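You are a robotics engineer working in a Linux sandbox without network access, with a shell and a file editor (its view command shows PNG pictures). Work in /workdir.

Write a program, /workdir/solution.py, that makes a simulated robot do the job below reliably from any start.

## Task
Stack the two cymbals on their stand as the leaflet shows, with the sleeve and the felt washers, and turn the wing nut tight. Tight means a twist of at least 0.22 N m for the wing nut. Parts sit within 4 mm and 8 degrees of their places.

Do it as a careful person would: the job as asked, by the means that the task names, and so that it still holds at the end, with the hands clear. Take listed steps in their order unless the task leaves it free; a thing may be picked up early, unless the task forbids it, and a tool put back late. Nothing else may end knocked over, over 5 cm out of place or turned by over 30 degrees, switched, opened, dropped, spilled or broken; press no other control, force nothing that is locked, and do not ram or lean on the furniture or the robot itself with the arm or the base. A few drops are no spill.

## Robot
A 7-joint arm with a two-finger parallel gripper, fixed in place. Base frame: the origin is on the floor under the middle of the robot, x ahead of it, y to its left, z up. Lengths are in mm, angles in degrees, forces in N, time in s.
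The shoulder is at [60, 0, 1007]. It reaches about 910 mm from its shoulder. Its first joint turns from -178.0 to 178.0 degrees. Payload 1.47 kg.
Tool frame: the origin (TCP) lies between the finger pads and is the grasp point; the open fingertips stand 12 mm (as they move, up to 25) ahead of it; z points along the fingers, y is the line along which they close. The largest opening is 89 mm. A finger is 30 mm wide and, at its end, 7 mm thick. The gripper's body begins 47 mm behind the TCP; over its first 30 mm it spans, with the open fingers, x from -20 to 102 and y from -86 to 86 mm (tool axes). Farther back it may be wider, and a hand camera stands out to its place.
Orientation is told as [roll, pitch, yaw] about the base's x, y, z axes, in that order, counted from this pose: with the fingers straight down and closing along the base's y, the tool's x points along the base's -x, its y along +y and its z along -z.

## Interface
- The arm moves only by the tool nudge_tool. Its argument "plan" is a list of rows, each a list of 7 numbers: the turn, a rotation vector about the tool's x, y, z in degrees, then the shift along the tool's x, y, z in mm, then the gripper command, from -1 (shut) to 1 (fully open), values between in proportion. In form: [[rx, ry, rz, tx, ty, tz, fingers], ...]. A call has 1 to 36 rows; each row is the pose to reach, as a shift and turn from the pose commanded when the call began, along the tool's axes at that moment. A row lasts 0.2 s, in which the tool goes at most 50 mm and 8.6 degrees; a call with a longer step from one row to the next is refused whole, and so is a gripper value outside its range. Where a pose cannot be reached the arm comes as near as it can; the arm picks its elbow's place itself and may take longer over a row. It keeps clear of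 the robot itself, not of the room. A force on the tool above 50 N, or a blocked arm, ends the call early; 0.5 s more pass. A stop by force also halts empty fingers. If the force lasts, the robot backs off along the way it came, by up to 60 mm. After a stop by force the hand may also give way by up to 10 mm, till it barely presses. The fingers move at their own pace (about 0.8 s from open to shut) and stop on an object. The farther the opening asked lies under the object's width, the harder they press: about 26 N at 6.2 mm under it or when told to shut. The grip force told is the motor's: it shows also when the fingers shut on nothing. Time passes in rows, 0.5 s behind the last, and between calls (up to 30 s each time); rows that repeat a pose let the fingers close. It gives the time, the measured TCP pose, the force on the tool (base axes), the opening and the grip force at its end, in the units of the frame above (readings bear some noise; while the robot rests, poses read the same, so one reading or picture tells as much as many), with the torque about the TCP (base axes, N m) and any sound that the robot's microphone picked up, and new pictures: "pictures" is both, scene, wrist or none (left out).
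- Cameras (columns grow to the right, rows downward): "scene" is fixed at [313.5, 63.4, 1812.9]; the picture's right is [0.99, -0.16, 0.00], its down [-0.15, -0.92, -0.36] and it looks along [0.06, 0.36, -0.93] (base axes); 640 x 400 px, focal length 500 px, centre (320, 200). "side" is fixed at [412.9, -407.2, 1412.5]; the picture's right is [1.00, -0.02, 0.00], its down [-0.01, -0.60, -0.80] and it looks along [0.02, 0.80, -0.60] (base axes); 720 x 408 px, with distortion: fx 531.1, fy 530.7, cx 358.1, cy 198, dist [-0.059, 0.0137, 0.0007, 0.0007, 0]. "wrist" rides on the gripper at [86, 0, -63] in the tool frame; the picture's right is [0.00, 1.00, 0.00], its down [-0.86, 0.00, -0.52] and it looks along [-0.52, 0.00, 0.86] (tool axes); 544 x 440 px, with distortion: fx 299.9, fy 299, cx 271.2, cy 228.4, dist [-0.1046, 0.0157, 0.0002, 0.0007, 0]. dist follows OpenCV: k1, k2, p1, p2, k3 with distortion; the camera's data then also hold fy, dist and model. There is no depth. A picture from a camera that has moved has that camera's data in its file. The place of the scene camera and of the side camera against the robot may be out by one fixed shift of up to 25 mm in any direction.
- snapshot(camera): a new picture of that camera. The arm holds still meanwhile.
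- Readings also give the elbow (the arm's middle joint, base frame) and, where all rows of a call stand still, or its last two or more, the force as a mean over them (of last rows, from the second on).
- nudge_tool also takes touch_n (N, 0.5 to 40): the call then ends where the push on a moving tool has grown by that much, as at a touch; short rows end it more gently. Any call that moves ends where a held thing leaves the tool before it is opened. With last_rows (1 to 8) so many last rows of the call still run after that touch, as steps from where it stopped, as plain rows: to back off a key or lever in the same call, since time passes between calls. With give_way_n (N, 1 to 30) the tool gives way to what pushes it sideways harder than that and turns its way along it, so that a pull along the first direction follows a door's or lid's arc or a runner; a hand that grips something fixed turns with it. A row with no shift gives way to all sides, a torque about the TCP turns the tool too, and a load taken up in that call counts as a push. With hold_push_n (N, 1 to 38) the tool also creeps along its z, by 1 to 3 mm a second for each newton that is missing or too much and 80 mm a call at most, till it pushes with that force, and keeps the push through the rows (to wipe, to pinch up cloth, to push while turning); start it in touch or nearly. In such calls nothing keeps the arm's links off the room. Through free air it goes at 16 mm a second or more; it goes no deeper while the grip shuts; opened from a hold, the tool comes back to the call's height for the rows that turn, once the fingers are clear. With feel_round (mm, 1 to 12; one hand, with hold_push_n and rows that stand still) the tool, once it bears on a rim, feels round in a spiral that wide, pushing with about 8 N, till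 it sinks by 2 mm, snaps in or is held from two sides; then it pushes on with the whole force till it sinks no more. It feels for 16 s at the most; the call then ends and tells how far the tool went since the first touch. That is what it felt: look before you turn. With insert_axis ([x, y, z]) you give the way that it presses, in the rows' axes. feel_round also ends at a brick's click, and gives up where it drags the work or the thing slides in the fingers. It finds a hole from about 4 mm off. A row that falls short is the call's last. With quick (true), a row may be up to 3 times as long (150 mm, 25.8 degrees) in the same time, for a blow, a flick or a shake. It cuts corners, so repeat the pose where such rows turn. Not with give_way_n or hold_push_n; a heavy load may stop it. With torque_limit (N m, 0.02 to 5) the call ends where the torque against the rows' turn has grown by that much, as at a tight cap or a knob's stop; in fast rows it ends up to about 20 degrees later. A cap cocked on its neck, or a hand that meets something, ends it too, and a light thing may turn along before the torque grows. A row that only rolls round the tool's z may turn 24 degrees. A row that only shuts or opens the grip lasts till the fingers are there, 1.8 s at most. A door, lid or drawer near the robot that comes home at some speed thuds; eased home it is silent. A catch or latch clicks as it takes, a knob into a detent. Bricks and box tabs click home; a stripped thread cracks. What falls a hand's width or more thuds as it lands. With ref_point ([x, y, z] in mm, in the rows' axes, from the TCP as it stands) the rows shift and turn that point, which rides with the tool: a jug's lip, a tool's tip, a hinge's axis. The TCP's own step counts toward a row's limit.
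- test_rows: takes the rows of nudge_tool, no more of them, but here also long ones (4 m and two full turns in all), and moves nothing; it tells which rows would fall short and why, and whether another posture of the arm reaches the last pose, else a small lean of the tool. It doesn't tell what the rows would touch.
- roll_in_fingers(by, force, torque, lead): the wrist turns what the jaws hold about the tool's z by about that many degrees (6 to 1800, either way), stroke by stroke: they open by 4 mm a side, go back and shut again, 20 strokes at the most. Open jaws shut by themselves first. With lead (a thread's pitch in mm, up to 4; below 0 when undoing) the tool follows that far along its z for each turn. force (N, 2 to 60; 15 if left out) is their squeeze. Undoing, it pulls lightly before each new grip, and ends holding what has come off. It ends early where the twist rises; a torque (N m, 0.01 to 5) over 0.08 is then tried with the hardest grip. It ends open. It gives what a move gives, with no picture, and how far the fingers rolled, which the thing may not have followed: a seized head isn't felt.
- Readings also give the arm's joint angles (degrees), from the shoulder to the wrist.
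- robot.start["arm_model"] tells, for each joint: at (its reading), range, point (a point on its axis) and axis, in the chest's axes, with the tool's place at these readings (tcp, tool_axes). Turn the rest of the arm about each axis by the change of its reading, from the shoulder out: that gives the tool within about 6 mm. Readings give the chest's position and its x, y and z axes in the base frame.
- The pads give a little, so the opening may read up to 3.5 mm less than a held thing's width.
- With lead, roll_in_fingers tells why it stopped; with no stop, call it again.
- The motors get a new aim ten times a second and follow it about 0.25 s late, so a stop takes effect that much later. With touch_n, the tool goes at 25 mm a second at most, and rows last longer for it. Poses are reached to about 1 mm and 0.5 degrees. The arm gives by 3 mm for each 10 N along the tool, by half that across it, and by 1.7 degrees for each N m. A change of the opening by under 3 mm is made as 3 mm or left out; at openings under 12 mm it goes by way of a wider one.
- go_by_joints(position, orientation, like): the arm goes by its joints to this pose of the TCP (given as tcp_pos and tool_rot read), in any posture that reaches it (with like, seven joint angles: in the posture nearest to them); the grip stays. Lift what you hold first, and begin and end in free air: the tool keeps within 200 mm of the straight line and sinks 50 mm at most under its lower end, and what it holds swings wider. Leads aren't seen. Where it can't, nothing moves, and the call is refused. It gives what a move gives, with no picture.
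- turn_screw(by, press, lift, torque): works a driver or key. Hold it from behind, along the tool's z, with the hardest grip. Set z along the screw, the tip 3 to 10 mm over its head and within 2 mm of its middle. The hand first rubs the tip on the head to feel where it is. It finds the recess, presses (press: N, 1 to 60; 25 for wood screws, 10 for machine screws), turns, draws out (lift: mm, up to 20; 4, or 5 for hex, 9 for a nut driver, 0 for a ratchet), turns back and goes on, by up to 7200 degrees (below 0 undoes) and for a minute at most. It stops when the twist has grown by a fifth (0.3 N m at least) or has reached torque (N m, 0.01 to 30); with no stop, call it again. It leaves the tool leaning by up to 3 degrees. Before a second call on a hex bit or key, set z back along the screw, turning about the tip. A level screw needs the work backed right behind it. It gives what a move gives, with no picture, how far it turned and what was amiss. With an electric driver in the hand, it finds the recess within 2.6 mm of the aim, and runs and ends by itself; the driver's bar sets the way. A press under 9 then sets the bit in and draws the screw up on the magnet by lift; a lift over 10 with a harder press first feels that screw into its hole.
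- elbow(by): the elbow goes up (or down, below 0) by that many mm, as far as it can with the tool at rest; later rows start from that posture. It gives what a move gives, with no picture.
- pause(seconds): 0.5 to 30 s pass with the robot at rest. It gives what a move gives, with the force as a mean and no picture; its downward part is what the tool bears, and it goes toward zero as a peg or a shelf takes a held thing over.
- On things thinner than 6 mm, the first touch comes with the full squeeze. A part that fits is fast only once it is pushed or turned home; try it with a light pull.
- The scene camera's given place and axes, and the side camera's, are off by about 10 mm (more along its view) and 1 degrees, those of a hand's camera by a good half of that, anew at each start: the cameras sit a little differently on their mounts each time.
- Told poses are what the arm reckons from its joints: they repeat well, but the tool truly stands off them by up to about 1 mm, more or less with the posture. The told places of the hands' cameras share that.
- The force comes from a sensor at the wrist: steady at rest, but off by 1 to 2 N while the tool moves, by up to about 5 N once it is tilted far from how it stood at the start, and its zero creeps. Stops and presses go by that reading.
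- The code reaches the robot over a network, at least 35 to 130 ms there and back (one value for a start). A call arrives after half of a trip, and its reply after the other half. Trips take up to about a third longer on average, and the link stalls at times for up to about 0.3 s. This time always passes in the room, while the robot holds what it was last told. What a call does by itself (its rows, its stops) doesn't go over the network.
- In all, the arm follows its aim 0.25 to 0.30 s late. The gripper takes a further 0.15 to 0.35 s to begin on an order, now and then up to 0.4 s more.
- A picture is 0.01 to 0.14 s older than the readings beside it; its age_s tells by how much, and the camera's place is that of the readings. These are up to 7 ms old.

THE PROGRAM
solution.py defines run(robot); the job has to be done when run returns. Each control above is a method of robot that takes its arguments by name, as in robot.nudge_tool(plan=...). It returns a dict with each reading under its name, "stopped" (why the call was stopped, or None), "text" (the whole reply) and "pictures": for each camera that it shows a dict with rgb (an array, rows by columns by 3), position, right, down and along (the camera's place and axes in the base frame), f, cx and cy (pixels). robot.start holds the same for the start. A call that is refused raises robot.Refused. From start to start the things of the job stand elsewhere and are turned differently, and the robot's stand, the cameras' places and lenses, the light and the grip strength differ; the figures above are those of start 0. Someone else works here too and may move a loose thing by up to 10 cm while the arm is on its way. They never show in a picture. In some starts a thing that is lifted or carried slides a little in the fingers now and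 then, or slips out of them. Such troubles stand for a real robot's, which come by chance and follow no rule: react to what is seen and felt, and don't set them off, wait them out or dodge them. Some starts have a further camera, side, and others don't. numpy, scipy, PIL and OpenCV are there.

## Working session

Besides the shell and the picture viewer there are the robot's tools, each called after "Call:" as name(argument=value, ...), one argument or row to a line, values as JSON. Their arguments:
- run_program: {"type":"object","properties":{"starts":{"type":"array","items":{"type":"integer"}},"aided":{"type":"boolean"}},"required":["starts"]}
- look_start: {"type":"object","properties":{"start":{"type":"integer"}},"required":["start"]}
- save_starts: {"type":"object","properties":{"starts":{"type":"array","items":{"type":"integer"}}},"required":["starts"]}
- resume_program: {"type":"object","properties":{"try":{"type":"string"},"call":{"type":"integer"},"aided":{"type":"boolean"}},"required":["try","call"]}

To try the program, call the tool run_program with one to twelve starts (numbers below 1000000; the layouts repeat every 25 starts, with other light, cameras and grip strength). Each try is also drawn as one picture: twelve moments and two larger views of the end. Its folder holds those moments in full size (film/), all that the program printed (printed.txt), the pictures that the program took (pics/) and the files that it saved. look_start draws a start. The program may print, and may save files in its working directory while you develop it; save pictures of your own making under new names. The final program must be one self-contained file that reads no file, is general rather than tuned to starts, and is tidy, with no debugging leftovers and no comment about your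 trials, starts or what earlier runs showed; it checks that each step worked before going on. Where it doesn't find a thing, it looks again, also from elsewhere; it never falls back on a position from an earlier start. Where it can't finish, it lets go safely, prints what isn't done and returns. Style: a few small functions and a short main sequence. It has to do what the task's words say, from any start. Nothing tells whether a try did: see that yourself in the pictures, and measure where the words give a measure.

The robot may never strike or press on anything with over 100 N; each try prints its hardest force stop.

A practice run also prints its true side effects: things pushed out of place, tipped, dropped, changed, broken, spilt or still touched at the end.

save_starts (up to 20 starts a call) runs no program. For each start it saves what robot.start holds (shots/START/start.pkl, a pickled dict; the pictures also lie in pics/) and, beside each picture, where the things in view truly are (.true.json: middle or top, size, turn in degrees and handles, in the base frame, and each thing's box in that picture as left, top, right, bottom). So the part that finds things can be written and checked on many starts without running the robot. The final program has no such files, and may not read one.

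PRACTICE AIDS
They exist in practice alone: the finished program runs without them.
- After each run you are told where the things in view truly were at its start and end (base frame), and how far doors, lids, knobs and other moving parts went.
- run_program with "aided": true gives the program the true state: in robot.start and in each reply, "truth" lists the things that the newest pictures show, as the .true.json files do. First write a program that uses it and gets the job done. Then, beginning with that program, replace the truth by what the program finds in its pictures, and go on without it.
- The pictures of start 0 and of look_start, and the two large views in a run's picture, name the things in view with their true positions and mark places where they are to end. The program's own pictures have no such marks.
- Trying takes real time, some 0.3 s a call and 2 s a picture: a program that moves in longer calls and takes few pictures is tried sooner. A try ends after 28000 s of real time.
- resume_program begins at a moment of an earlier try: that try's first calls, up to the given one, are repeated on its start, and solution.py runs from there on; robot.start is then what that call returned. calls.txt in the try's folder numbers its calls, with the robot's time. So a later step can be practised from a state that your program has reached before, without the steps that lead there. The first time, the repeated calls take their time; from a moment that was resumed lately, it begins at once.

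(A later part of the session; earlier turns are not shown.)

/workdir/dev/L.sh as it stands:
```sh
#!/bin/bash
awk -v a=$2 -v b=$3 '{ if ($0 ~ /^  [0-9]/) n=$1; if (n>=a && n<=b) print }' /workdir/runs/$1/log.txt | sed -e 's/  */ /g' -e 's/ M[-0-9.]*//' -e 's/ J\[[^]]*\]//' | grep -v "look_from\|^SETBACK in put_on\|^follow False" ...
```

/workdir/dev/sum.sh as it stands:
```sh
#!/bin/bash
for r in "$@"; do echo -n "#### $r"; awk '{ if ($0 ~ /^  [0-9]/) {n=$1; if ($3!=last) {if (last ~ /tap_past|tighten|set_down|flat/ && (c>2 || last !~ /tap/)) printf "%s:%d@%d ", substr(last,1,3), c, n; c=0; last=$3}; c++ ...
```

```bash
cd /workdir; cat src/c_vision.py src/e_job.py
```

```text
# Seeing

FAINT = .015 ** 2       # energy of an edge that counts half
CELL = 3
GRID = np.moveaxis(np.mgrid[-250:1100:CELL, -450:950:CELL, 0:1], 0, -1)[:, :, 0].astype(float)


def sample(image, uv):
    out = cv2.remap(image, uv.astype('f4').reshape(len(uv), -1, 2), None, cv2.INTER_LINEAR)
    return out.reshape(uv.shape[:-1] + image.shape[2:])


def across(field, uv, normals):
    """The part of an edge field that runs across the normals."""
    x, y = np.moveaxis(normals, -1, 0)
    edge = sample(field, uv)
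    return edge[..., 0] * (x * x - y * y) + edge[..., 1] * 2 * x * y


class View:
    """A wrist picture as an edge field. All views share mount, the correction to the camera's told pose."""

    def __init__(self, picture, mount, in_the_way):
        self.picture, self.mount, self.blurred = picture, mount, {}
        self.rgb = cv2.GaussianBlur(picture['rgb'].astype('f4'), (0, 0), .8)
        root = np.sqrt(self.rgb / np.median(self.rgb))
        gx, gy = cv2.Sobel(root, -1, 1, 0) / 8, cv2.Sobel(root, -1, 0, 1) / 8
        self.free = np.zeros(root.shape[:2], 'u1')
        self.free[3:-30, 3:-3] = 1
        for corners in in_the_way:
            hull = cv2.convexHull(self.pixels(corners).clip(-9999, 9999).astype('i4'))
            cv2.polylines(cv2.fillConvexPoly(self.free, hull, 0), [hull], True, 0, 10)
        self.edge = np.dstack([(gx * gx - gy * gy).mean(2), (2 * gx * gy).mean(2)]) * self.free[..., None]
        self.even = self.edge / (norm(self.edge, axis=2, keepdims=True) + FAINT)

    def camera(self, change=0):
        told = Pose(np.array(self.picture['position']), np.array([self.picture[k] for k in ('right', 'down', 'along')]).T)
        mount = self.mount + change
        return told @ Pose(mount[3:], turn(mount[:3]))

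    def pixels(self, points, change=0):
        q, lens = self.camera(change).inverse()(points), self.picture
        x, y = np.moveaxis(q[..., :2] / np.maximum(q[..., 2:], 1), -1, 0)
        k1, k2, p1, p2, k3 = lens['dist']
        r = np.minimum(x * x + y * y, 2)
        k = 1 + r * (k1 + r * (k2 + r * k3)) + 2 * (p1 * y + p2 * x)
        return np.stack([(x * k + p2 * r) * lens['f'] + lens['cx'], (y * k + p1 * r) * lens['fy'] + lens['cy']], -1)

    def shows(self, points):
        return sample(self.free, self.pixels(points)) > 0

    def outline(self, shape, pose):
        """The visible edge points of a shape: in space, in the picture, and their normals there."""
        points, along = shape.edges(pose.inverse()(self.camera().p))
        uv, ahead = self.pixels(pose(np.array([points, points + along])))
        normals = (ahead - uv) @ [[0, 1], [-1, 0]]
        keep = sample(self.free, uv) > 0
        return pose(points[keep]), uv[keep], normals[keep] / (norm(normals[keep], axis=1, keepdims=True) + 1e-9)

    def support(self, uv, normals, blur):
        if blur not in self.blurred:
            self.blurred[blur] = cv2.GaussianBlur(self.even, (0, 0), blur)
        return across(self.blurred[blur], uv, normals).sum(-1) if uv.size else 0

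    def offsets(self, uv, normals, span):
        """How far along each normal the best edge lies, and its weight."""
        t = np.arange(-span - 1, span + 1.1, .5)
        e = np.sqrt(np.maximum(across(self.edge, uv[:, None] + t[:, None] * normals[:, None], normals[:, None]), 0))
        t, a, b, c = t[2:-2], e[:, :-4], e[:, 2:-2], e[:, 4:]
        peak = b * (b >= e[:, 1:-3]) * (b >= e[:, 3:-1]) * np.exp(-(t / span) ** 2)
        k = np.arange(len(e)), peak.argmax(1)
        fine = np.clip((c[k] - a[k]) / (4 * b[k] - 2 * a[k] - 2 * c[k] + 1e-9), -.5, .5)
        return t[k[1]] + fine, peak[k] ** 2 / (peak[k] ** 2 + FAINT)


def score(shape, views, pose):
    """The share of a shape's edges that the pictures bear out."""
    outlines = [view.outline(shape, pose)[1:] for view in views]
    return sum(v.support(*o, .6) for v, o in zip(views, outlines)) / (sum(len(o[0]) for o in outlines) + 20)


def fit(shape, views, pose, slack=(30,) * 6, spans=(5, 4, 3, 3, 2, 2, 2, 2), axes=np.eye(3), tune=False):
    """Pulls a pose onto the edges. slack is the likely turn and shift about axes; tune fits the mount too."""
    stiff = 1 / np.r_[slack, np.repeat([1, 10], 3 * tune)].clip(1e-3) ** 2
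    total = np.r_[np.zeros(6), views[0].mount[:6 * tune]]
    for span in spans:
        H, g = np.diag(stiff), -stiff * total
        for view in views:
            points, uv, normals = view.outline(shape, pose)
            if len(points):
                offset, weight = view.offsets(uv, normals, span)
                weight /= 1 + (4 * offset / span) ** 2
                moves = [np.radians(np.cross(a, points - pose.p)) for a in axes.T] + list(axes.T)
                moved = [*view.pixels(np.array([points + .1 * m for m in moves]))]
                moved += [view.pixels(points, .1 * e) for e in np.eye(6 * tune)]
                J = 10 * ((moved - uv) * normals).sum(2)
                H, g = H + J * weight @ J.T, g + J * weight @ offset
        step = np.linalg.solve(H, g)
        total += step
        pose = Pose(pose.p + axes @ step[3:6], turn(axes @ step[:3]) @ pose.R)
        views[0].mount[:6 * tune] += step[6:]
    return pose


def match(shape, views, poses, span, step, tries=3, blur=2, **options):
    """Slides each pose over a level square, fits the likeliest and gives the best with its score."""
    shifts = np.mgrid[-span:span + .1:step, -span:span + .1:step, 0:1].reshape(3, -1).T
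    found = []
    for pose in poses:
        total, count = np.zeros(len(shifts)), 20
        for view in views:
            points, _, normals = view.outline(shape, pose)
            k = len(points) // 60 + 1
            total += k * view.support(view.pixels(points[::k] + shifts[:, None]), normals[::k], blur)
            count += len(points)
        found.append((total.max() / count, pose.shifted(shifts[total.argmax()])))
    fits = [fit(shape, views, pose, **options) for _, pose in sorted(found, key=lambda f: -f[0])[:tries]]
    return max(((score(shape, views, pose), pose) for pose in fits), key=lambda f: f[0])


def colour_fits(part, views, pose):
    ring = pose(lathe((50, -10) if part.rim else (13, 9)))
    seen = np.vstack([sample(v.rgb, v.pixels(ring))[v.shows(ring)] / np.median(v.rgb[..., 1]) for v in views])
    r, g, b = np.median(seen, 0) if len(seen) else (1, 1, 1)
    return dict(red=r > 1.7 * g and g < 1.6 * b, black=r < 1.5 * g and g < .75, brass=r > 1.4 * b, steel=True)[part.colour]


def recognise(part, views, poses, span, step, **options):
    """Like match, but the score also takes in the colour, and that a felt may pass for the sleeve."""
    sure, pose = match(part.shape, views, poses, span, step, **options)
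    if part is SLEEVE:
        sure -= 3 * max(0, score(FELT['shape'], views, fit(FELT['shape'], views, pose)) - sure)
    return sure * colour_fits(part, views, pose), pose


def mosaic(views, z):
    """The plane at height z, blended over the views: colour, edge strength and cornerness."""
    total, weight, plane = 0, 1e-6, GRID + UP * z
    for view in views:
        strength = norm(view.even, axis=2)
        corner = cv2.GaussianBlur(strength, (0, 0), 7) - norm(cv2.GaussianBlur(view.even, (0, 0), 7), axis=2)
        w = view.shows(plane)[..., None] / (1 + (norm(plane - view.camera().p, axis=2, keepdims=True) / 400) ** 6)
        total = total + w * sample(np.dstack([view.rgb, norm(view.edge, axis=2) ** .5, corner]), view.pixels(plane))
        weight = weight + w
    total /= weight
    return total[..., :3], total[..., 3], total[..., 4]


def cells(points):
    return np.rint((points - GRID[0, 0])[:, :2] / CELL).clip(0, np.subtract(GRID.shape[:2], 1)).astype('i4')


def grown(mask, by):
    """A mask of the grid widened by so many mm, or narrowed if below 0."""
    if by < 0:
        return ndimage.distance_transform_edt(mask) * CELL > -by
    return ndimage.distance_transform_edt(~mask) * CELL <= by


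def dark_disc(colour):
    """The place that looks most like the stand's foot: dark within, and light all round."""
    light = np.log(colour[..., 1] + 1).astype('f4')
    light[colour[..., 1] < 1] = np.median(light[light > 1])
    r = CELL * np.hypot(*np.mgrid[-40:41, -40:41])
    inner, outer = (cv2.filter2D(light, -1, (k / k.sum()).astype('f4')) for k in ((r > 40) & (r < 70), (r > 92) & (r < 115)))
    reach = apart(GRID, SHOULDER)
    return GRID.reshape(-1, 3)[np.argmax((outer - inner) * (reach > 390) * (reach < 800))]


def surfaces(colour, edges, stand):
    """Masks of the bare table, of the boards and of the whole table top."""
    ring = np.log(colour[abs(apart(GRID, stand) - 125) < 25] + 1)
    warmth = ring[:, 0] - ring[:, 2]
    tone = np.log(colour + 1) - np.median(ring[warmth < np.median(warmth)], 0)
    plain = (np.ptp(tone, axis=2) < .15) & (abs(tone[..., 1] + .1) < .55) & (edges < .02)
    label = ndimage.label(grown(plain, -5))[0]
    bare = grown(np.isin(label, label[grown(plain, -45)]), 5) & plain
    top = cv2.fillConvexPoly(np.zeros(bare.shape, 'u1'), cv2.convexHull(cv2.findNonZero(bare.astype('u1'))), 1) > 0
    wood = ndimage.binary_fill_holes(top & (tone[..., 0] - tone[..., 2] > .3))
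    return bare, grown(grown(wood, -65), 95) & wood, top


# What is where

class Scene:
    """What is known of the table: the stand's foot, the parts on it and those that still lie about."""

    def __init__(self, arm):
        self.arm, self.stand, self.done, self.stack = arm, None, [], STAND
        self.places, self.posts, self.doubts, self.misses, self.surveys = {}, {}, [], [], 0
        self.bare = self.likely = self.ground = self.views = self.hold = None

    def find_stand(self):
        """Finds the stand and calibrates the camera on it, until all views agree."""
        self.arm.untwist(70)
        for r in 580, 520:
            views = self.arm.look_from(overview((70, 40, 10), r))
            foot = dark_disc(mosaic(views, 750)[0]) + UP * 740
            top = foot + UP * ROD_TOP
            looks = (0, 90, 30, 0), (45, 70, 10, 25), (70, 50), (140, 50), (0, 50), (-140, 50), (-70, 50), (-45, 70, 10, -25)
            views = self.arm.look_from([hover(top, *look) for look in looks])
            self.arm.mount[:] = 0
            pose = fit(FOOT, views, Pose(foot), (0, 0, 0, 30, 30, 10), (30, 20, 15, 10, 6, 4, 3), tune=True)
            pose = fit(STAND, views, pose, (0, 0, 0, 30, 30, 10), (4, 3, 2, 2, 2), tune=True)
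            singly = [fit(STAND, [view], pose, (0, 0, 0, 30, 30, 0)) for view in views]
            if all(score(FOOT, [view], one) > .55 and apart(one.p, pose.p) < 1.5 for view, one in zip(views, singly)):
                self.stand = pose.p
                return
            self.arm.mount[:] = 0
        raise Setback('the stand was not found')

    def follow_stand(self, views, least):
        """Checks the stand's place in pictures; tells whether it had moved by more than least."""
        for span, step in (4, 2), (120, 3):
            sure, pose = match(self.stack, views, [Pose(self.stand)], span, step, slack=(0, 0, 0, 30, 30, 0))
            if sure > .35:
                moved = apart(pose.p, self.stand) > least
                self.stand = pose.p if moved else self.stand
                return moved

    def map_table(self, colour, edges):
        """Where parts are likely to lie, and how high the ground is; what is neither table nor board counts as a hill."""
        self.bare, boards, top = surfaces(colour, edges, self.stand)
        known = grown(self.bare | boards | (apart(GRID, self.stand) < 100), 45)
        self.likely = np.select([grown(known, -52), grown(known, -30), grown(known, 25) & top], [1, .7, .35])
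        unknown = ndimage.distance_transform_edt(top & (self.likely < .5)) * CELL
        self.ground = self.stand[2] + BOARD * ndimage.gaussian_filter(boards * 1., 1) + 1.4 * unknown

    def stacked(self):
        return [self.stand + piece for piece in self.stack.pieces[len(STAND.pieces):]]

    def survey(self):
        """Maps the table and makes a best guess for each part not yet on the stand; wrong guesses widen the search."""
        shift, r = ((0, 580), (8, 660), (-8, 500))[self.surveys % 3]
        self.surveys += 1
        views = self.arm.look_from(overview(np.arange(90, -11, -25) + shift, r), self.stacked())
        colour, edges, corner = mosaic(views, self.stand[2] + BOARD)
        if self.bare is None:
            self.map_table(colour, edges)
        corner *= self.likely ** (6 / (3 + len(self.doubts)))
        peaks = (corner == ndimage.maximum_filter(corner, 11)) & (corner > .15) & (apart(GRID, SHOULDER) < 890)
        spots, self.places = sorted(zip(corner[peaks], GRID[peaks]), key=lambda s: -s[0]), {}
        for part in sorted(STACK[len(self.done):], key=lambda part: not part.rim):
            guess = self.guess_cymbal(part, views) if part.rim else self.guess_small(part, views, spots)
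            if guess is not None:
                self.places[part] = guess
                spots = [s for s in spots if apart(s[1], guess.p) > (part.rim[0] - 5 if part.rim else 30)]

    def guess_cymbal(self, part, views):
        tiles = [polar(a, r, 0) for r in (450, 590, 730, 870) for a in np.arange(-20, 110, 8000 / r)]
        poses = [pose.shifted(tile) for tile in tiles for pose in resting(part, self.stand[2])[:2]]
        sure, pose = recognise(part, views, poses, 72, 4, blur=3)
        if sure > .4 and pose.p[2] > self.stand[2] + POST_TOP - 8:
            self.posts[part] = Pose(pose.p)
        return pose if sure > .4 else None

    def guess_small(self, part, views, spots):
        poses, best = resting(part, self.stand[2]), (.04, None)
        spots = [s for s in spots if apart(s[1], self.stand) > 45]
        for corner, spot in spots[:(6 if part is NUT else 12) + len(self.doubts)]:
            near = [view for view in views if view.shows(spot + UP[None] * self.stand[2])[0]] or views
            sure, pose = recognise(part, near, [pose.shifted(spot) for pose in poses], 18, 3, blur=1.5, spans=(3, 2, 2))
            rank = sure * corner / 2 ** sum(p is part and apart(at, pose.p) < 25 for p, at in self.doubts)
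            if rank > best[0] and all(apart(pose.p, other.p) > 30 for other in self.places.values()):
                best = rank, pose
        return best[1]

    def seat(self, part):
        return Pose(self.stand + UP * part.seat)

    def look_at_stand(self):
        return self.arm.look_from([hover(self.stand + UP * 150, *look) for look in ((80, 70, 0, -20), (0, 80), (-80, 70, 0, 20))])

    def look_at(self, part, point):
        """Pictures of a point from three sides; the hand keeps clear of things, and so does the sight where it can."""
        room, shift = Room(self, part), (0, 15, -15)[len(self.doubts) % 3]
        for distance in range(135 if part.rim else 110, 260, 15):
            looks = [hover(point + UP * 10, yaw + shift, distance) for yaw in (70, 0, -70, -130, 130)]
            if all(room.clearance(tool(hand(OPEN))) > 24 for tool in looks):
                break
        looks.sort(key=lambda tool: room.gaps(np.linspace(point, tool(CAMERA), 50)[8:], below=True).min() < 12)
        return self.arm.look_from(sorted(looks[:3], key=lambda tool: twist(tool)[2]), self.stacked())

    def locate(self, part):
        """The pose of a part from close pictures, on the stand or where it lies."""
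        if part not in self.places:
            self.survey()
        guess = self.places.pop(part, self.seat(part)).p
        if apart(guess, self.stand) < 10 and guess[2] > self.stand[2] + 90:
            spins = resting(part, 0)[:24:2] if part is NUT else [Pose(UP, turn(12 * v)) for v in spiral(1, 2 * bool(part.rim))]
            poses = [Pose(self.stand + UP * z, s.R) for z in np.arange(min(part.seat, NUT_HOME), ROD_TOP + 3, 3) for s in spins]
            self.views, likely = self.look_at_stand(), 1
        else:
            poses = [pose.shifted(guess * [1, 1, 0]) for pose in resting(part, self.stand[2])]
            self.views, likely = self.look_at(part, guess), max(.7, self.likely[tuple(cells(guess[None])[0])])
        sure, pose = recognise(part, self.views, poses, 24, 2, tries=12)
        if sure * likely < (.27 if part is NUT else .45):
            self.doubts.append((part, guess))
            raise Setback(f'the {part.name} was not where it was expected')
        if pose.R[2, 2] > np.cos(np.radians(4)):
            pose = fit(part.shape, self.views, Pose(pose.p, aligned(pose.R, UP)), (0, 0, 30, 30, 30, 30), (2, 2, 2))
        over = pose(part.shape.corners)[:, 2].min() - self.stand[2] - np.array([0, BOARD])
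        self.places[part] = pose.shifted(-UP * over[abs(over) < 3].sum())
        return self.places[part]

    def seated(self, part, pose):
        low, high = (NUT_HOME - 4, ROD_TOP - 2) if part is NUT else (part.seat - 3.5, part.seat + 3.5)
        return apart(pose.p, self.stand) < 4 and low < pose.p[2] - self.stand[2] < high and angle(pose.R[:, 2], UP) < 7

    def shunned(self, tool):
        """A cost for a grasp that is like those tried before."""
        alike = [miss for miss in self.misses if norm(miss.p - tool.p) < 25 and abs(miss.R[:, 1] @ tool.R[:, 1]) > .9]
        return sum(12 + 12 * (miss.R[:, 2] @ tool.R[:, 2] > .97) for miss in alike)

    def add(self, part):
        self.done.append(part)
        self.misses, self.doubts = [], []
        self.places.pop(part)
        self.stack = Shape(*self.stack.pieces, *(piece + UP * part.seat for piece in part.shape.pieces))
        self.follow_stand(self.views, 1.8)


class Room:
    """What the hand has to keep clear of: the ground, and upright cylinders round all things but one part."""

    def __init__(self, scene, but):
        things = [(scene.stack, Pose(scene.stand)), *((POST, pose) for pose in scene.posts.values()),
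                  *((part.shape, pose) for part, pose in scene.places.items() if part is not but)]
        pieces = [pose(piece) for shape, pose in things for piece in shape.pieces]
        self.ground, self.low, self.high = scene.ground, *(np.array([end(p, 0) for p in pieces]) for end in (np.min, np.max))
        self.middle = (self.low + self.high) / 2
        self.radius = np.array([apart(piece, middle).max() + 4 for piece, middle in zip(pieces, self.middle)])

    def gaps(self, points, below=False):
        """How far points are from the things; the room under them counts only with below."""
        z = points[:, 2:]
        gaps = np.maximum(apart(points[:, None], self.middle) - self.radius, z - self.high[:, 2] - 2)
        return (np.maximum(gaps, self.low[:, 2] - z - 3) if below else gaps).min(1)

    def clearance(self, points, below=False):
        return min(2 * self.gaps(points, below).min(), (points[:, 2] - self.ground[tuple(cells(points).T)]).min())

    def trouble(self, tool, width, below=False):
        """A cost for a tool pose: nearness to things, to the ends of the reach and to the wrist's ends."""
        wrist, reach = norm(twist(tool)), stretch(tool)
        if wrist > 150 or reach > 642:
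            return np.inf
        gap = self.clearance(tool(hand(width)), below)
        return 6 * max(0, -gap) + .5 * max(0, reach - 625) + .1 * max(0, 350 - reach) + .03 * wrist


def aligned(R, axis, own=UP):
    """R, turned the shortest way that brings its direction own onto axis."""
    across = np.cross(R @ own, axis)
    return turn(across / (norm(across) + 1e-12) * angle(R @ own, axis)) @ R
```

```bash
cd /workdir; cat src/f_steps.py; cat dev/debug.py
```

```text
# Picking up and putting down

def grasps(part, pose, room):
    """Ways to take a small part: a cost, the tool's pose, the grip, and the part's pose in the hand."""
    floor, rolls = pose(part.shape.corners)[:, 2].min(), range(-20, 21, 10) if part is NUT else (0,)
    for grip in part.grips:
        for (yaw, tilt), pitch, roll in product(grip.turns, grip.pitches, rolls):
            square = turn(UP * yaw) @ FINGERS_DOWN @ turn([tilt, 0, 0]) @ turn([0, pitch, 0])
            R, width = pose.R @ square @ turn([roll, 0, 0]), grip.width + 9
            if R[2, 2] > -.45:
                continue
            straight = grip is part.grips[0] and pitch == roll == 0
            shift = 0 if straight or tilt else np.clip(30 * R[2, 0], -11, 11)
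            tool = Pose(pose(UP * grip.centre), R) @ Pose(np.array([shift, 0, grip.bite - grip.short - tip(grip.width)]))
            low = min(tool(finger(w, side))[:, 2].min() for w in (width, grip.width) for side in (-1, 1))
            rise = max(0, floor + .3 - low) / -R[2, 2]
            tool, bite = tool.back(rise), grip.bite - rise - np.radians(abs(roll)) * grip.width / 2
            if bite > 1.5 and (cost := room.trouble(tool.back(70), width)) < 40:
                cost = max(cost, *(room.trouble(tool.back(by), width, below=True) for by in (0, 30)))
                cost += 4 * max(0, 6 - bite) + 20 * (not straight) + 25 * (abs(pitch) > 70) + .15 * abs(pitch) + .4 * abs(roll)
                yield cost, tool, grip, Pose(tool.inverse()(pose(UP * grip.centre)), square.T) @ Pose(-UP * grip.centre)


def best(scene, part, ways):
    """The cheapest way to take a part, other than those tried before if there is a choice."""
    ways = [way for way in ways if way[0] < 200]
    if not ways:
        raise Setback(f'there is no room to take the {part.name}')
    way = min(ways, key=lambda way: way[0] + scene.shunned(way[1]))
    scene.misses.append(way[1])
    return way[1:]


def pick_small(scene, part, pose):
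    """Takes a small part, and nothing with it; gives its pose in the hand."""
    arm = scene.arm
    tool, grip, hold = best(scene, part, grasps(part, pose, Room(scene, part)))
    width = grip.width + 9
    arm.travel(tool.back(70), width)
    arm.go(tool.back(50))
    unladen = arm.reply['contact_force'][2]
    if arm.feel(tool, force=4) < 3:
        arm.grip(grip.squeeze)
        there = arm.pose
        if arm.holds() and abs(arm.gap - grip.width) < 9 and arm.feel(there.back(12), force=8) < 3:
            if unladen - arm.reply['contact_force'][2] < 1.7:
                arm.go(tool.back(70))
                return hold.shifted((there.inverse() @ tool).p * [1, 0, 1])
        arm.feel(there)
        arm.grip(width)
    arm.go(tool.back(70))
    raise Setback(f'the fingers did not get the {part.name}')


def free_spots(scene, room, size):
    """Three places nearby with room round them and within easy reach, each with a cost."""
    spots = GRID[::3, ::3].reshape(-1, 3)
    free = np.minimum(ndimage.distance_transform_edt(scene.bare)[::3, ::3].ravel() * CELL, room.gaps(spots))
    loss = np.maximum(size + 30 - free, 0) + .3 * np.maximum(abs(apart(spots, SHOULDER) - 540) - 60, 0)
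    loss += .03 * apart(spots, scene.arm.pose.p)
    for _ in range(3):
        spot = spots[loss.argmin()]
        yield spot + UP * scene.stand[2], loss.min()
        loss[apart(spots, spot) < 80] = np.inf


def withdrawn(tool):
    """The tool drawn back on the level, as far as it takes to get a lower finger out from under a part."""
    return tool.shifted(-30 * abs(tool.R[2, 1]) * tool.R[:, 2] * [1, 1, 0])


def set_down(scene, part):
    """Puts the held part on a free spot, as nearly upright as the hand can."""
    arm, hold, room, found = scene.arm, scene.hold, Room(scene, part), []
    tilts = [0, 12, 25, 33, *(tilt for tilt, _, _ in part.lies if tilt >= 90)]
    for spot, cost in free_spots(scene, room, norm(part.shape.corners, axis=1).max()):
        for yaw, tilt, axis in product(range(0, 360, 20), tilts, [*hold.R[:2], *-hold.R[:2]]):
            if abs(axis[2]) < .5 and (tilt < 90 or abs(axis @ hold.R[1]) > .9):
                R = turn(UP * yaw) @ turn(tilt * axis)
                pose = Pose(spot - UP * (part.shape.corners @ R[2]).min(), R)
                tool = pose @ hold.inverse()
                found.append((cost + .6 * tilt + max(room.trouble(t, arm.gap + 6) for t in (tool, withdrawn(tool))), pose))
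    pose = min(found, key=lambda f: f[0])[1]
    tool = pose @ hold.inverse()
    arm.travel(tool.shifted(UP * 30))
    arm.feel(tool.shifted(-UP * 8))
    scene.places[part] = pose
    arm.grip(arm.gap + 12 - 8 * abs(tool.R[2, 1]))
    arm.go(withdrawn(arm.pose), step=4)
    arm.go(arm.pose.back(70))


def level(facing, pitch, side):
    """Fingers pointing along a heading and closing up and down, the camera to the right or to the left."""
    z, x = turn(pitch * heading(facing + 90)) @ heading(facing), heading(facing - 90 * side)
    return np.c_[x, np.cross(z, x), z]


def at_rim(part, pose, facing, side, lift, pitch, width):
    """The tool with its lower finger under a cymbal's rim, which it has raised by the angle lift."""
    (r, drop), R = part.rim, level(facing, pitch, side)
    frame = Pose(pose.p, aligned(np.eye(3), pose.R[:, 2])) @ Pose(14 * heading(facing) + UP, turn(lift * heading(facing + 90)))
    rim = frame(-(r + 14) * heading(facing) - (drop + 1) * UP)
    return Pose(rim, R) @ Pose(np.array([0, -side * width / 2, 28 - tip(width)]))


def pick_cymbal(scene, part, pose):
    """Slips a finger under the rim, tips the cymbal on its post and pinches it; gives its pose in the hand."""
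    arm, room, ways = scene.arm, Room(scene, part), []
    for order, off in enumerate((30, 45, 20, 60, -30, -45, -20, -60)):
        facing, side = bearing(pose.p) + off, np.sign(off)
        scoop = [at_rim(part, pose, facing, side, 16 * k, 33 - 25 * k, 34 - 20 * k) for k in np.linspace(0, 1, 7)]
        entry = scoop[0] @ Pose(np.array([0, 5 * side, 0]))
        cost = room.trouble(entry, 34) + room.trouble(entry.back(25), 34) + room.trouble(scoop[-1], 14)
        ways.append((cost + 2 * order, entry, scoop, off))
    entry, scoop, off = best(scene, part, ways)
    arm.travel(entry.back(50), 34)
    if arm.feel(entry, force=4) < 3:
        arm.go(*scoop, width=np.linspace(34, 14, 7))
        arm.go(at_rim(part, pose, bearing(pose.p) + off, np.sign(off), 16, 8, 2), width=0)
        arm.grip(0)
        if arm.holds():
            hold = at_rim(part, Pose(0 * UP), 0, np.sign(off), 0, -8, 2).inverse()
            arm.go(arm.pose.shifted(UP * 25), step=5)
            return hold
    arm.go(entry.back(50), width=34)
    raise Setback(f'the fingers did not get the {part.name}')


# Putting on the rod

def over_rod(stand, hold, R, z, lean=0):
    """The tool that holds a part on the rod's axis at height z, upright but for a lean about the tool's x."""
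    facing = np.degrees(np.arctan2(R[1, 2], R[0, 2]))
    R = aligned(R, turn(lean * heading(facing + 90)) @ UP, hold.R[:, 2])
    return Pose(stand + UP * z - R @ hold.p, R)


def lower(arm, tool, z, force=2.5):
    """Lowers the hand till it touches; tool is its pose for height 0. Gives the height reached."""
    arm.feel(tool.shifted(UP * z), force=force)
    return arm.pose.p[2] - tool.p[2]


def tap_past(arm, tool, top, offsets, depth):
    """Taps at the offsets until the held part sinks past an edge; gives tool with the offset that passed."""
    z = top
    for offset in offsets:
        tool_there = tool.shifted(offset)
        above = tool_there.shifted(UP * (max(z, top - 2) + 3.5))
        arm.move(arm.pose.shifted(UP * max(0, above.p[2] - arm.pose.p[2])), above, step=8, touch_n=6)
        z = lower(arm, tool_there, top - depth - 4)
        if not arm.holds():
            raise Setback('the part slipped out')
        if z < top - depth:
            return tool_there


def centred(arm, tool):
    """Feels for the rod from both ends of two lines across the hole; gives tool with the rod in the middle."""
    z = UP * (arm.pose.p[2] - tool.p[2])
    for line in (tool.R[:, 0], np.cross(UP, tool.R[:, 0])):
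        ends = []
        for sign in (1, -1):
            arm.move(tool.shifted(z), touch_n=6)
            arm.move(tool.shifted(z + sign * 7 * line), step=1.5, touch_n=2.2)
            ends.append((arm.pose.p - tool.p) @ line)
        tool = tool.shifted(np.mean(ends) * line)
    arm.move(tool.shifted(z), touch_n=6)
    return tool


def hover_over_rod(scene, part, hold, least):
    """Carries a part to the stand, wherever that is by then; gives the tool's pose for height 0."""
    arm, a, room = scene.arm, bearing(scene.stand), Room(scene, part)
    ways = [down(a, 120 if part is NUT else 0)]
    if part.rim:
        side = np.sign(-hold.R[1, 2])
        ways = [level(a + side * off, 4, side) for off in (45, 30, 60, 20, 75)]
    tools = [over_rod(scene.stand, hold, R, 0, part.lean) for R in ways]
    tool = min(tools, key=lambda tool: np.rint(room.trouble(tool.shifted(UP * ROD_TOP), 14) / 8))
    arm.travel(tool.shifted(UP * (ROD_TOP + 30)))
    moved = scene.follow_stand([arm.look()], least)
    return hover_over_rod(scene, part, hold, 1.5) if moved else tool


def onto_rod(scene, part, hold):
    """Gets the rod's end into the hole of a held part. That may have slid in the hand, so it is done by touch."""
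    arm = scene.arm
    for least in 8, 1.5:
        tool = hover_over_rod(scene, part, hold, least)
        offsets = spiral(2.5, 7)
        if not part.rim:
            aside = tool.shifted(5 * tool.R[:, 1])
            arm.go(aside.shifted(UP * (ROD_TOP + 25)))
            slid = lower(arm, aside, ROD_TOP - 15) - ROD_TOP
            tool, offsets = tool.shifted(UP * slid), spiral(1, 1) + spiral(2.2 if part.soft else 1, 4)
            if slid < -13:
                continue
        if passed := tap_past(arm, tool, ROD_TOP, offsets, 2.5 if part is NUT else 5):
            return passed
    raise Setback(f'the {part.name} did not go over the rod')


def past_sleeve(arm, tool):
    """Works a cymbal's close-fitting hole over the sleeve's end."""
    for _ in range(4):
        tool = centred(arm, tool)
        if passed := tap_past(arm, tool, SLEEVE_TOP, spiral(.7, 1) + spiral(.9, 1)[1:], 4):
            return passed
    raise Setback('the cymbal did not go over the sleeve')


def thread_on(scene, part, hold):
    """Takes a held part down the rod. A squeezed felt stops on the sleeve's end, and drops once it is let go."""
    arm, tool = scene.arm, onto_rod(scene, part, hold)
    if part is NUT:
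        screw(arm, 230, 2, hold.p)
    elif part.soft:
        lower(arm, centred(arm, tool), part.seat - 1)
    elif part.rim:
        lower(arm, past_sleeve(arm, tool), part.seat - 1, 6)
    else:
        for _ in range(4):
            if lower(arm, tool, part.seat - 1, 6) < part.seat + 2:
                break
            tool = Pose(np.r_[arm.pose.p[:2], tool.p[2]], tool.R)


def let_go(arm, part):
    if part.rim:
        arm.grip(14)
        arm.go(arm.pose.shifted(-45 * arm.pose.R[:, 2] * [1, 1, 0] - 6 * UP), step=4)
    else:
        arm.grip(62 if part is NUT else arm.gap + 16)
        arm.go(arm.pose.shifted(UP * 40))


def screw(arm, by, sink=0, centre=(0, 0, 0), **options):
    """Turns the hand clockwise about the upright through a point of the tool frame."""
    axis = Pose(arm.pose(np.array(centre)))
    start, parts = axis.inverse() @ arm.pose, np.linspace(0, 1, int(by // 8) + 2)[1:]
    return arm.move(*(Pose(axis.p - UP * sink * k, turn(-UP * by * k)) @ start for k in parts), **options)


def tighten(scene, pose):
    """Turns the nut down by half turns, and at last in small steps, until the twist is well over the mark."""
    arm, a = scene.arm, bearing(scene.stand)
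    yaw = (np.degrees(np.arctan2(pose.R[1, 0], pose.R[0, 0])) - a + 50) % 180 - 50
    place = scene.stand + UP * (NUT_HOME + 5.5 + tip(21))
    arm.travel(Pose(place + UP * 30, down(a, yaw)), 62)
    for _ in range(26):
        arm.go(Pose(place, down(a, yaw)), width=62)
        arm.go(Pose(place, down(a, yaw)))
        rest = arm.reply['moment'][2]
        arm.grip(0)
        if not 17 < arm.gap < 40:
            break
        screw(arm, 90 - twist(arm.pose)[2], .9, torque_limit=.15)
        while twist(arm.pose)[2] < 87:
            screw(arm, 3)
            if arm.reply['moment'][2] - rest > TIGHT:
                return let_go(arm, NUT)
        arm.grip(62)
        yaw = 90
    let_go(arm, NUT)
    raise Setback('the wing nut did not get tight')


# The job

def draw_near(scene):
    """Slides the bare stand by its column to where an upright hand reaches over it."""
    arm, a = scene.arm, bearing(scene.stand)
    tool, way = Pose(scene.stand + UP * 70, down(a, 0, 75)).back(5), (660 - apart(scene.stand, SHOULDER)) * heading(a)
    scene.stand = None
    arm.travel(tool.back(60), 50)
    if arm.feel(tool, force=5) < 3 and arm.move(tool, width=0):
        arm.move(tool.shifted(way), step=5)
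    arm.grip(50)
    arm.go(arm.pose.back(60))


def put_on(scene, part):
    """One round of work on a part; tells whether it is seen to be in its place.

    A part that lies askew is only picked up, to be put down in a better pose.
    """
    if scene.stand is None:
        scene.find_stand()
        if apart(scene.stand, SHOULDER) > 676:
            return draw_near(scene)
    arm, pose = scene.arm, scene.locate(part)
    if scene.seated(part, pose):
        if part is NUT:
            tighten(scene, pose)
            return scene.locate(NUT).p[2] < scene.stand[2] + NUT_HOME + 3
        return True
    scene.hold = (pick_cymbal if part.rim else pick_small)(scene, part, pose)
    if part.rim or (scene.hold.R[2, 2] < -.997 and abs(arm.gap - part.grips[0].width) < 9):
        try:
            thread_on(scene, part, scene.hold)
        finally:
            scene.places[part] = scene.seat(part)
        let_go(arm, part)
    return False


def attempt(step, scene, part):
    """Gives what a step gives; after a setback it tells why and backs off."""
    arm = scene.arm
    try:
        return step(scene, part)
    except (Setback, arm.robot.Refused) as why:
        print(f'{part.name}: {why}')
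        arm.move(arm.pose.shifted(UP * 30), touch_n=10)
        arm.move(arm.pose)


def persist(scene, part):
    """Works on a part round after round; a part still in the hand after a round is put down."""
    for _ in range(24):
        if attempt(put_on, scene, part):
            return True
        for _ in range(3):
            if scene.arm.holds():
                attempt(set_down, scene, part)
    return False


def run(robot):
    scene = Scene(Arm(robot))
    for part in STACK:
        if not persist(scene, part):
            print('Not done:', ', '.join(part.name for part in STACK[len(scene.done):]))
            break
        scene.add(part)
    scene.arm.move(scene.arm.overhead(scene.arm.pose.shifted(UP * 40)))


# ---- practice only ----
import pickle, time, sys
np.set_printoptions(precision=1, suppress=True, linewidth=200)
LOG = open('log.txt', 'w'); DBG = dict(n=0, part=None, arm=None, truth=[])
def log(*a): print(*a, file=LOG, flush=True)
TN = {'sleeve': ('cymbal sleeve', 22), 'red felt': ('red felt washer', 6), 'first black felt': ('black felt washer', 6), 'second black felt': ('black felt washer', 6),
      'wing nut': ('wing nut', 11.5), 'large cymbal': ('large cymbal', -9), 'small cymbal': ('small cymbal', -7.5)}
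def true_of(part, near):
    L = [t for t in DBG['truth'] if t['name'] == TN[part.name][0]]
    return min(L, key=lambda t: norm(t['centre'] - near)) if L else None
def versus(part, pose):
    t = true_of(part, pose.p)
    return '' if t is None else f"err {pose(UP * TN[part.name][1]) - t['centre']} tilt {angle(pose.R[:, 2], UP):.1f}/{t['tilt']} roll {90 - angle(pose.R[:, 0], UP):.0f}"
def short(s): return '' if not s else 'TOUCH' if 'changed by as much' in s else s[:90]
_read = Arm.read
def read(self, r):
    _read(self, r); DBG['arm'] = self; DBG['n'] += 1
    if r.get('truth'): DBG['truth'] = r['truth']
    f = sys._getframe(1)
    while f.f_code.co_name in ('move', 'go', 'feel', 'grip', 'read', 'travel', 'screw', 'wrapped', 'lower'): f = f.f_back
    t = true_of(DBG['part'], self.pose.p) if DBG['part'] else None
    extra = f"| {t['centre']} t{t['tilt']} hand {self.pose.inverse()(np.array(t['centre']))}" if t and self.width < 80 else ''
    log(f"  {DBG['n'] - 1} {r['time_s']:.0f}s {f.f_code.co_name} {self.pose.p} tw{twist(self.pose).round().astype(int)} F{r['contact_force']} M{r['moment'][2]} w{self.gap}/{r['grasp_force']} J{np.round(r['joint angles']).astype(int)[[2, 4, 5, 6]]} {short(r['stopped'])} {r.get('sound') or ''} {extra}")
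Arm.read = read
def look(self, in_the_way=()):
    r = self.robot.snapshot(camera='wrist'); DBG['n'] += 1
    if r.get('truth'): DBG['truth'] = r['truth']
    f = sys._getframe(1); f = f.f_back if f.f_code.co_name == 'look_from' else f; f = f.f_back if f.f_code.co_name in ('look_at_stand', 'look_at') else f
    r['reading'] = {k: v for k, v in self.reply.items() if k != 'pictures'}; r['mount'] = self.mount.copy()
    r['extra'] = dict(part=DBG['part'] and DBG['part'].name, hold=tuple(f.f_locals['hold']) if f.f_locals.get('hold') is not None else None, stand=DBG.get('scene') and DBG['scene'].stand, way=list(in_the_way))
    pickle.dump(r, open(f"{DBG['n'] - 1:03d}_{f.f_code.co_name}.pkl", 'wb'))
    return View(r['pictures']['wrist'], self.mount, [*(self.pose(finger(self.gap, s)) for s in (-1, 1)), *in_the_way])
Arm.look = look
def wrap(owner, name, after=None, before=None):
    old = owner[name] if isinstance(owner, dict) else getattr(owner, name)
    def wrapped(*a, **k):
        if before: before(*a)
        try: out = old(*a, **k)
        except Setback as e: log('SETBACK in', name, e); raise
        if after:
            s = after(out, *a, **k)
            if s: log(s)
        return out
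    if isinstance(owner, dict): owner[name] = wrapped
    else: setattr(owner, name, wrapped)
G = globals()
def _b(scene, part, *a): DBG['part'] = part; DBG['scene'] = scene; log('==', part.name)
wrap(G, 'put_on', before=_b)
wrap(G, 'set_down')
wrap(Scene, 'find_stand', lambda o, s: f'stand {s.stand} mount {s.arm.mount}')
wrap(Scene, 'follow_stand', lambda o, s, v, l: f'follow {o} {s.stand} score {score(s.stack, v, Pose(s.stand)):.2f} fit {fit(s.stack, v, Pose(s.stand), (0,0,0,30,30,0)).p - s.stand}')
wrap(Scene, 'survey', lambda o, s: 'survey ' + ' '.join(f'{p.name[:7]}{q.p.round()}' for p, q in s.places.items()))
wrap(Scene, 'locate', lambda o, s, p: f'located {p.name} {o.p} {versus(p, o)}')
wrap(G, 'recognise', lambda o, p, v, *a, **k: k.get('tries') and f'recognise {o[0]:.2f} {o[1].p} tilt {angle(o[1].R[:, 2], UP):.1f}')

wrap(G, 'best', lambda o, sc, p, w: f'way width {o[1].width} off axis {angle(o[2].R[:, 2], -UP):.0f}' if not p.rim else '')
import os, glob
if os.path.exists('/workdir/dev/resume.txt'):
    def run(robot):
        d, n = open('/workdir/dev/resume.txt').read().split()
        arm = Arm(robot); scene = Scene(arm); V = []
        for f in sorted(glob.glob(f'/workdir/runs/{d}/*survey.pkl'))[:5]:
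            e = pickle.load(open(f, 'rb')); r = e['reading']; arm.mount[:] = e['mount']
            tool = Pose(np.array(r['tcp_pos']), Rotation.from_euler('xyz', r['tool_rot'], degrees=True).as_matrix() @ FINGERS_DOWN)
            V.append(View(e['pictures']['wrist'], arm.mount, [tool(finger(r['gripper_width'], s)) for s in (-1, 1)]))
        scene.stand = e['extra']['stand']; scene.map_table(*mosaic(V, 749)[:2])
        scene.stand = pickle.load(open(sorted(glob.glob(f'/workdir/runs/{d}/*locate.pkl'))[-1], 'rb'))['extra']['stand']
        for part in STACK[2], STACK[4]: scene.guess_cymbal(part, V)
        for part in STACK[:int(n)]:
            scene.done.append(part); scene.stack = Shape(*scene.stack.pieces, *(piece + UP * part.seat for piece in part.shape.pieces))
        for part in STACK[int(n):]:
            if not persist(scene, part): print('Not done', part.name); break
            scene.add(part)
if os.path.exists('/workdir/dev/short.txt'):
    def tighten(scene, pose): raise SystemExit
```

```bash
cd /workdir; ls runs | tail -15; dev/sum.sh 037_start237 037_start239 037_start243 037_start245
```

```text
034_start236
035_start236
036_start236
037_start237
037_start238
037_start239
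037_start240
037_start241
037_start242
037_start243
037_start244
037_start245
037_start246
037_start247
037_start248
#### 037_start237
sleeve: r.68 !!the fingers did not get the sleeve@51 r.00 !!NOTTHERE@58 r.71 set:5@91 r.76 [-0.6 0.9 19.2] tap:6@113 r.57 
red: r.86 [ 0.4 0.6 20.7] r.71 
large: r.77 [ 0.8 3.4 97.7] r.72 
first: r.76 [ 0.7 0.7 20.1] r.71 
small: r.77 [ 0.1 1.2 73.3] r.57 
second: r.74 [ 0.1 0.7 20.3] r.65 
wing: r.47 !!the fingers did not get the wing nut@315 r.45 set:5@337 r.46 [ 0.2 -1. 15.9] r.48 tig:66@430 r.40 
#### 037_start239
sleeve: r.74 [ 1.7 -0.6 17.1] tap:10@65 r.62 
red: r.85 [ 0.7 -1.2 20.3] r.74 
large: r.81 [ 6. 3.9 97.7] tap:10@134 r.71 
first: r.82 [-0.3 -0.4 20.9] r.75 
small: r.80 [ 1.1 1.8 74. ] r.61 
second: r.80 [ 0.7 -0.9 21. ] r.71 
wing: r.52 !!the fingers did not get the wing nut@275 r.51 !!SLIPOUT@289 r.36 !!the fingers did not get the wing nut@304 r.47 set:5@324 r.48 [ 1.1 0.1 16.5] tap:4@346 r.52 tig:89@444 r.41 
#### 037_start243
sleeve: r.76 [-1.1 0.6 20.3] r.59 
red: r.83 !!the fingers did not get the red felt@75 r.83 [-155.1 -167.9 212.4] [-154.6 -168.6 211.6] !!the red felt did not go over the rod@97 r.00 !!NOTTHERE@104 r.81 [ 0. -0.4 25.7] tap:8@142 r.71 
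large: r.79 [-0. 3.4 99.6] r.74 
first: r.80 [-0.6 -0.2 26.5] r.71 
small: r.78 [-1.8 1.1 73. ] r.60 
second: r.78 [-0.8 -0.3 26.3] r.67 
wing: r.49 set:5@325 r.48 set:5@344 r.48 [-1.1 -0. 16.6] r.48 tig:72@445 r.41 
#### 037_start245
sleeve: r.79 [-0.7 -0.6 20. ] tap:10@63 r.60 
red: r.88 [-1. -0.5 20.6] r.73 
large: r.78 [-1.1 3.4 96.5] r.75 
first: r.80 !!the fingers did not get the first black felt@157 r.81 !!the fingers did not get the first black felt@169 r.80 !!the fingers did not get the first black felt@183 r.80 [-1.3 -0.7 20.1] r.74 
small: r.79 [ 0.4 0.7 72.9] r.60 
second: r.82 [-1.6 -1.2 19.4] r.67 
wing: r.51 [ 0.4 -0.1 16.7] r.47 tig:83@410 r.45 
```

```bash
cd /workdir; dev/L.sh 037_start237 405 445 200; echo ------; dev/L.sh 037_start243 60 110 200
```

```text
 405 864s tighten [595.2 343.5 924.2] tw[ 0 0 -90] F[0.3, -0.4, -0.8] w61.9/0.1 | [595.0, 343.0, 908.0] t0 hand [-0.3 -0.4 16.2]
 406 865s tighten [595.2 343.6 924.4] tw[ 0 0 -90] F[0.3, -0.3, -1.0] w61.9/0.1 | [595.0, 343.0, 908.0] t0 hand [-0.4 -0.4 16.4]
 407 867s tighten [595.5 343.8 924.4] tw[ 0 0 -90] F[1.9, 0.8, -1.0] w19.2/25.0 | [595.0, 343.0, 908.0] t0 hand [-0.4 -0.8 16.4]
 408 872s tighten [595.3 344.4 923.9] tw[ 0 0 91] F[-0.7, 2.8, 1.8] w19.2/25.3 | [595.0, 343.0, 908.0] t0 hand [ 1.1 1.1 15.9]
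 409 874s tighten [595.1 343. 923.4] tw[ 0 0 90] F[0.2, -0.4, -1.0] w62.4/0.0 | [595.0, 343.0, 908.0] t0 hand [-0.1 0.1 15.4]
 410 879s tighten [595.5 344. 924. ] tw[ 0 0 -90] F[-0.5, -0.4, -0.8] w62.4/0.1 | [595.0, 343.0, 908.0] t0 hand [-0.6 -1. 16. ]
 411 880s tighten [595.5 344.1 924.1] tw[ 0 0 -90] F[-0.2, -0.2, -0.6] w62.4/0.0 | [595.0, 343.0, 908.0] t0 hand [-0.7 -1. 16.1]
 412 882s tighten [595.5 344.1 924.2] tw[ 0 0 -90] F[-0.3, -0.2, -0.8] w19.5/24.9 | [595.0, 343.0, 908.0] t0 hand [-0.7 -1. 16.2]
 413 888s tighten [595.3 344.1 923.6] tw[ 0 0 90] F[-1.3, 2.3, -0.6] w19.5/24.7 | [595.0, 343.0, 907.0] t0 hand [ 0.8 1. 16.6]
 414 890s tighten [595.6 343.7 923.7] tw[ 0 0 90] F[-0.3, -0.3, -0.4] w61.6/0.1 | [595.0, 343.0, 907.0] t0 hand [ 0.3 1. 16.7]
 415 895s tighten [595.3 343.8 924.2] tw[ 0 0 -90] F[-0.3, -0.2, -0.7] w61.6/0.1 | [595.0, 343.0, 907.0] t0 hand [-0.5 -0.7 17.2]
 416 896s tighten [595.3 343.9 924.3] tw[ 0 0 -90] F[-0.3, -0.2, -0.8] w61.6/0.1 | [595.0, 343.0, 907.0] t0 hand [-0.6 -0.7 17.3]
 417 898s tighten [595.8 343.5 924.3] tw[ 0 0 -90] F[0.6, 1.8, -0.8] w19.5/24.6 | [595.0, 343.0, 907.0] t0 hand [ 0. -0.9 17.3]
 418 903s tighten [594.9 344.5 923.8] tw[ 1 0 90] F[-1.0, 3.9, 1.3] w19.2/25.0 | [595.0, 343.0, 906.0] t0 hand [ 1.4 0.8 17.8]
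 419 906s tighten [594.6 344.9 923.6] tw[ 0 0 91] F[-0.1, 0.0, -1.2] w61.9/0.1 | [595.0, 343.0, 906.0] t0 hand [ 1.9 0.8 17.6]
 420 911s tighten [595.8 341.4 923.6] tw[ 0 0 -91] F[-0.5, 0.2, -0.7] w61.9/0.1 | [595.0, 343.0, 906.0] t0 hand [ 1.8 0.3 17.6]
 421 912s tighten [595.7 344.2 924.2] tw[ 0 0 -90] F[0.2, -0.1, -1.1] w61.9/0.1 | [595.0, 343.0, 906.0] t0 hand [-0.6 -1.2 18.2]
 422 914s tighten [595.5 344.2 924.2] tw[ 0 0 -90] F[-0.4, -0.1, -1.0] w19.5/24.3 | [595.0, 343.0, 906.0] t0 hand [-0.7 -1. 18.2]
 423 921s tighten [595.4 343.8 923.9] tw[ 0 0 90] F[0.0, 0.2, -0.3] w19.2/24.5 | [595.0, 343.0, 906.0] t0 hand [ 0.4 0.9 17.9]
 424 923s tighten [595.4 343.8 923.8] tw[ 0 0 90] F[-0.4, -0.2, -0.6] w62.4/0.1 | [595.0, 343.0, 906.0] t0 hand [ 0.4 0.9 17.8]
 425 928s tighten [595.6 343.5 924.1] tw[ 0 0 -90] F[-0.4, -0.5, -1.0] w62.4/0.1 | [595.0, 343.0, 906.0] t0 hand [-0.1 -0.8 18.1]
 426 929s tighten [595.4 343.7 924. ] tw[ 0 0 -90] F[-0.3, -0.4, -0.8] w62.4/0.1 | [595.0, 343.0, 906.0] t0 hand [-0.4 -0.8 18. ]
 427 931s tighten [595.5 343.8 924. ] tw[ 0 0 -90] F[0.3, -0.1, -1.0] w19.2/25.4 | [595.0, 343.0, 906.0] t0 hand [-0.4 -0.9 18. ]
 428 932s tighten [595.6 343.7 923.9] tw[ 0 0 -72] F[-0.6, -0.1, -0.9] w19.5/24.0 stopped in row 4: the torque grew by the amount asked; the commanded pose is now the measu | [595.0, 343.0, 906.0] t0 
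 429 934s tighten [595.5 343.9 923.9] tw[ 0 0 -70] F[0.0, -0.2, -1.0] w20.0/24.4 | [595.0, 343.0, 906.0] t0 hand [-0.8 -0.7 17.9]
 430 935s let_go [595.6 343.8 923.9] tw[ 0 0 -69] F[-0.1, -0.1, -0.7] w61.9/0.0 | [595.0, 343.0, 906.0] t0 hand [-0.7 -0.7 17.9]
 431 937s let_go [595.5 343.8 964.2] tw[ 0 0 -69] F[-0.1, -0.3, -1.0] w61.9/0.2 | [595.0, 343.0, 906.0] t0 hand [-0.8 -0.6 58.2]
recognise 0.40 [594.9 343.1 893.7] tilt 1.4
located wing nut [595.1 343.2 893.8] err [ 0.1 0.2 -0.7] tilt 0.0/0 roll -0
 438 948s run [ 608.2 323.3 1009.9] tw[ 16 -14 77] F[-0.4, 0.1, -0.8] w88.9/0.0 

------
recognise 0.59 [557.7 292.9 845.6] tilt 0.3
located sleeve [557.6 292.9 845.6] err [ 0.6 -1.1 0.6] tilt 0.0/0 roll 0
== red felt
recognise 0.83 [335.3 358.3 749.3] tilt 1.4
located red felt [335.1 358.2 748.6] err [ 1.1 -0.8 -0.4] tilt 0.0/0 roll -0
way width 38 off axis 0
 72 143s pick_small [335.2 357.9 844.4] tw[0 0 2] F[0.1, 0.1, 0.0] w47.3/0.1 | [334.0, 359.0, 755.0] t0 hand [-0.1 -1.6 89.4]
 73 144s pick_small [335.6 358.3 825. ] tw[0 0 2] F[0.1, -0.2, -0.3] w47.3/0.0 | [334.0, 359.0, 755.0] t0 hand [-0.6 -1.6 70. ]
 74 148s pick_small [335.7 358.1 780.3] tw[0 0 2] F[0.2, -0.5, 0.4] w47.3/0.2 TOUCH | [334.0, 359.0, 755.0] t0 hand [-0.5 -1.8 25.3]
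 75 149s pick_small [334.7 357.9 844.5] tw[0 0 2] F[0.1, -0.1, -0.4] w47.3/0.0 | [334.0, 359.0, 755.0] t0 hand [ 0.1 -1.1 89.5]
 76 151s attempt [335. 358.1 875.1] tw[0 0 2] F[0.2, -0.4, -0.4] w47.3/0.1 | [334.0, 359.0, 755.0] t0 hand [ -0.4 -1.3 120.1]
 77 152s attempt [335. 358.1 875. ] tw[0 0 2] F[0.0, -0.6, -0.4] w47.3/0.1 | [334.0, 359.0, 755.0] t0 hand [ -0.1 -1.3 120. ]
== red felt
recognise 0.83 [335.1 358.3 749.5] tilt 1.5
located red felt [335. 358.2 748.6] err [ 1. -0.8 -0.4] tilt 0.0/0 roll -0
way width 38 off axis 0
 84 168s pick_small [334.8 358.1 844.6] tw[ 0 0 37] F[0.1, -0.2, -0.4] w46.8/0.1 | [334.0, 359.0, 755.0] t0 hand [-0.7 -1.1 89.6]
 85 169s pick_small [335.5 357.4 825. ] tw[ 0 0 36] F[-0.1, -0.2, -0.5] w46.8/0.1 | [334.0, 359.0, 755.0] t0 hand [-1. -2. 70.]
 86 174s pick_small [334.5 360.1 776.6] tw[ 0 0 37] F[-0.2, 0.8, -0.3] w47.3/0.9 TOUCH | [334.0, 359.0, 755.0] t0 hand [-0.8 0.9 21.6]
 87 179s pick_small [334.6 362.1 778.3] tw[ 0 0 37] F[-0.2, 3.4, -0.1] w35.2/13.3 | [336.0, 360.0, 755.0] t0 hand [ 0.6 2.5 23.3]
 88 182s pick_small [334.6 359.8 788.7] tw[ 0 0 37] F[-0.3, -0.3, -0.5] w29.2/0.0 | [339.0, 359.0, 755.0] t0 hand [ 3.9 1.9 33.7]
 89 183s pick_small [335. 357.9 845.5] tw[ 1 0 37] F[0.2, -0.2, -0.1] w29.2/0.0 | [339.0, 359.0, 755.0] t0 hand [ 4.3 0.8 90.5]
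 90 186s hover_over_rod [558.4 294. 967.1] tw[0 0 0] F[0.2, -0.1, -0.3] w29.2/0.0 | [339.0, 359.0, 755.0] t0 hand [-155.1 -167.9 212.4]
 92 187s onto_rod [561.5 290.4 962.4] tw[ 0 0 -1] F[0.0, -0.1, -0.3] w29.2/0.0 | [339.0, 359.0, 755.0] t0 hand [-156.3 -172.6 207.4]
 93 191s onto_rod [560.9 289.8 921.9] tw[0 0 0] F[0.1, -0.2, -0.1] w29.2/0.1 | [339.0, 359.0, 755.0] t0 hand [-157. -171.4 166.9]
 94 193s hover_over_rod [557.9 293.8 966.9] tw[0 0 0] F[0.0, -0.1, -0.6] w29.2/0.0 | [339.0, 359.0, 755.0] t0 hand [-154.6 -168.6 211.6]
 96 194s onto_rod [560.9 289.8 963.1] tw[ 0 0 -1] F[-0.2, -0.3, -0.4] w29.2/0.1 | [339.0, 359.0, 755.0] t0 hand [-155.1 -173.5 207.8]
 97 198s onto_rod [561.2 289.6 921.7] tw[0 0 0] F[0.0, -0.1, -0.1] w29.2/0.2 | [339.0, 359.0, 755.0] t0 hand [-157.7 -171.2 166.7]
 98 200s attempt [561. 289.9 951.5] tw[0 0 0] F[0.1, -0.1, -0.6] w29.2/0.1 | [339.0, 359.0, 755.0] t0 hand [-157.8 -170.7 196.5]
 99 201s attempt [561.1 289.9 951.4] tw[0 0 0] F[0.1, -0.3, -0.6] w29.2/0.0 | [339.0, 359.0, 755.0] t0 hand [-157.9 -170.8 196.4]
== red felt
recognise 0.00 [576.8 307.4 867.6] tilt 3.1
SETBACK in locate the red felt was not where it was expected
 106 213s attempt [569.7 273.8 985.5] tw[ 16 -15 77] F[-0.2, -0.1, -0.6] w88.4/0.0 
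 107 214s attempt [569.7 273.9 985.3] tw[ 16 -15 77] F[-0.2, -0.2, -0.7] w88.4/0.1 
== red felt
```

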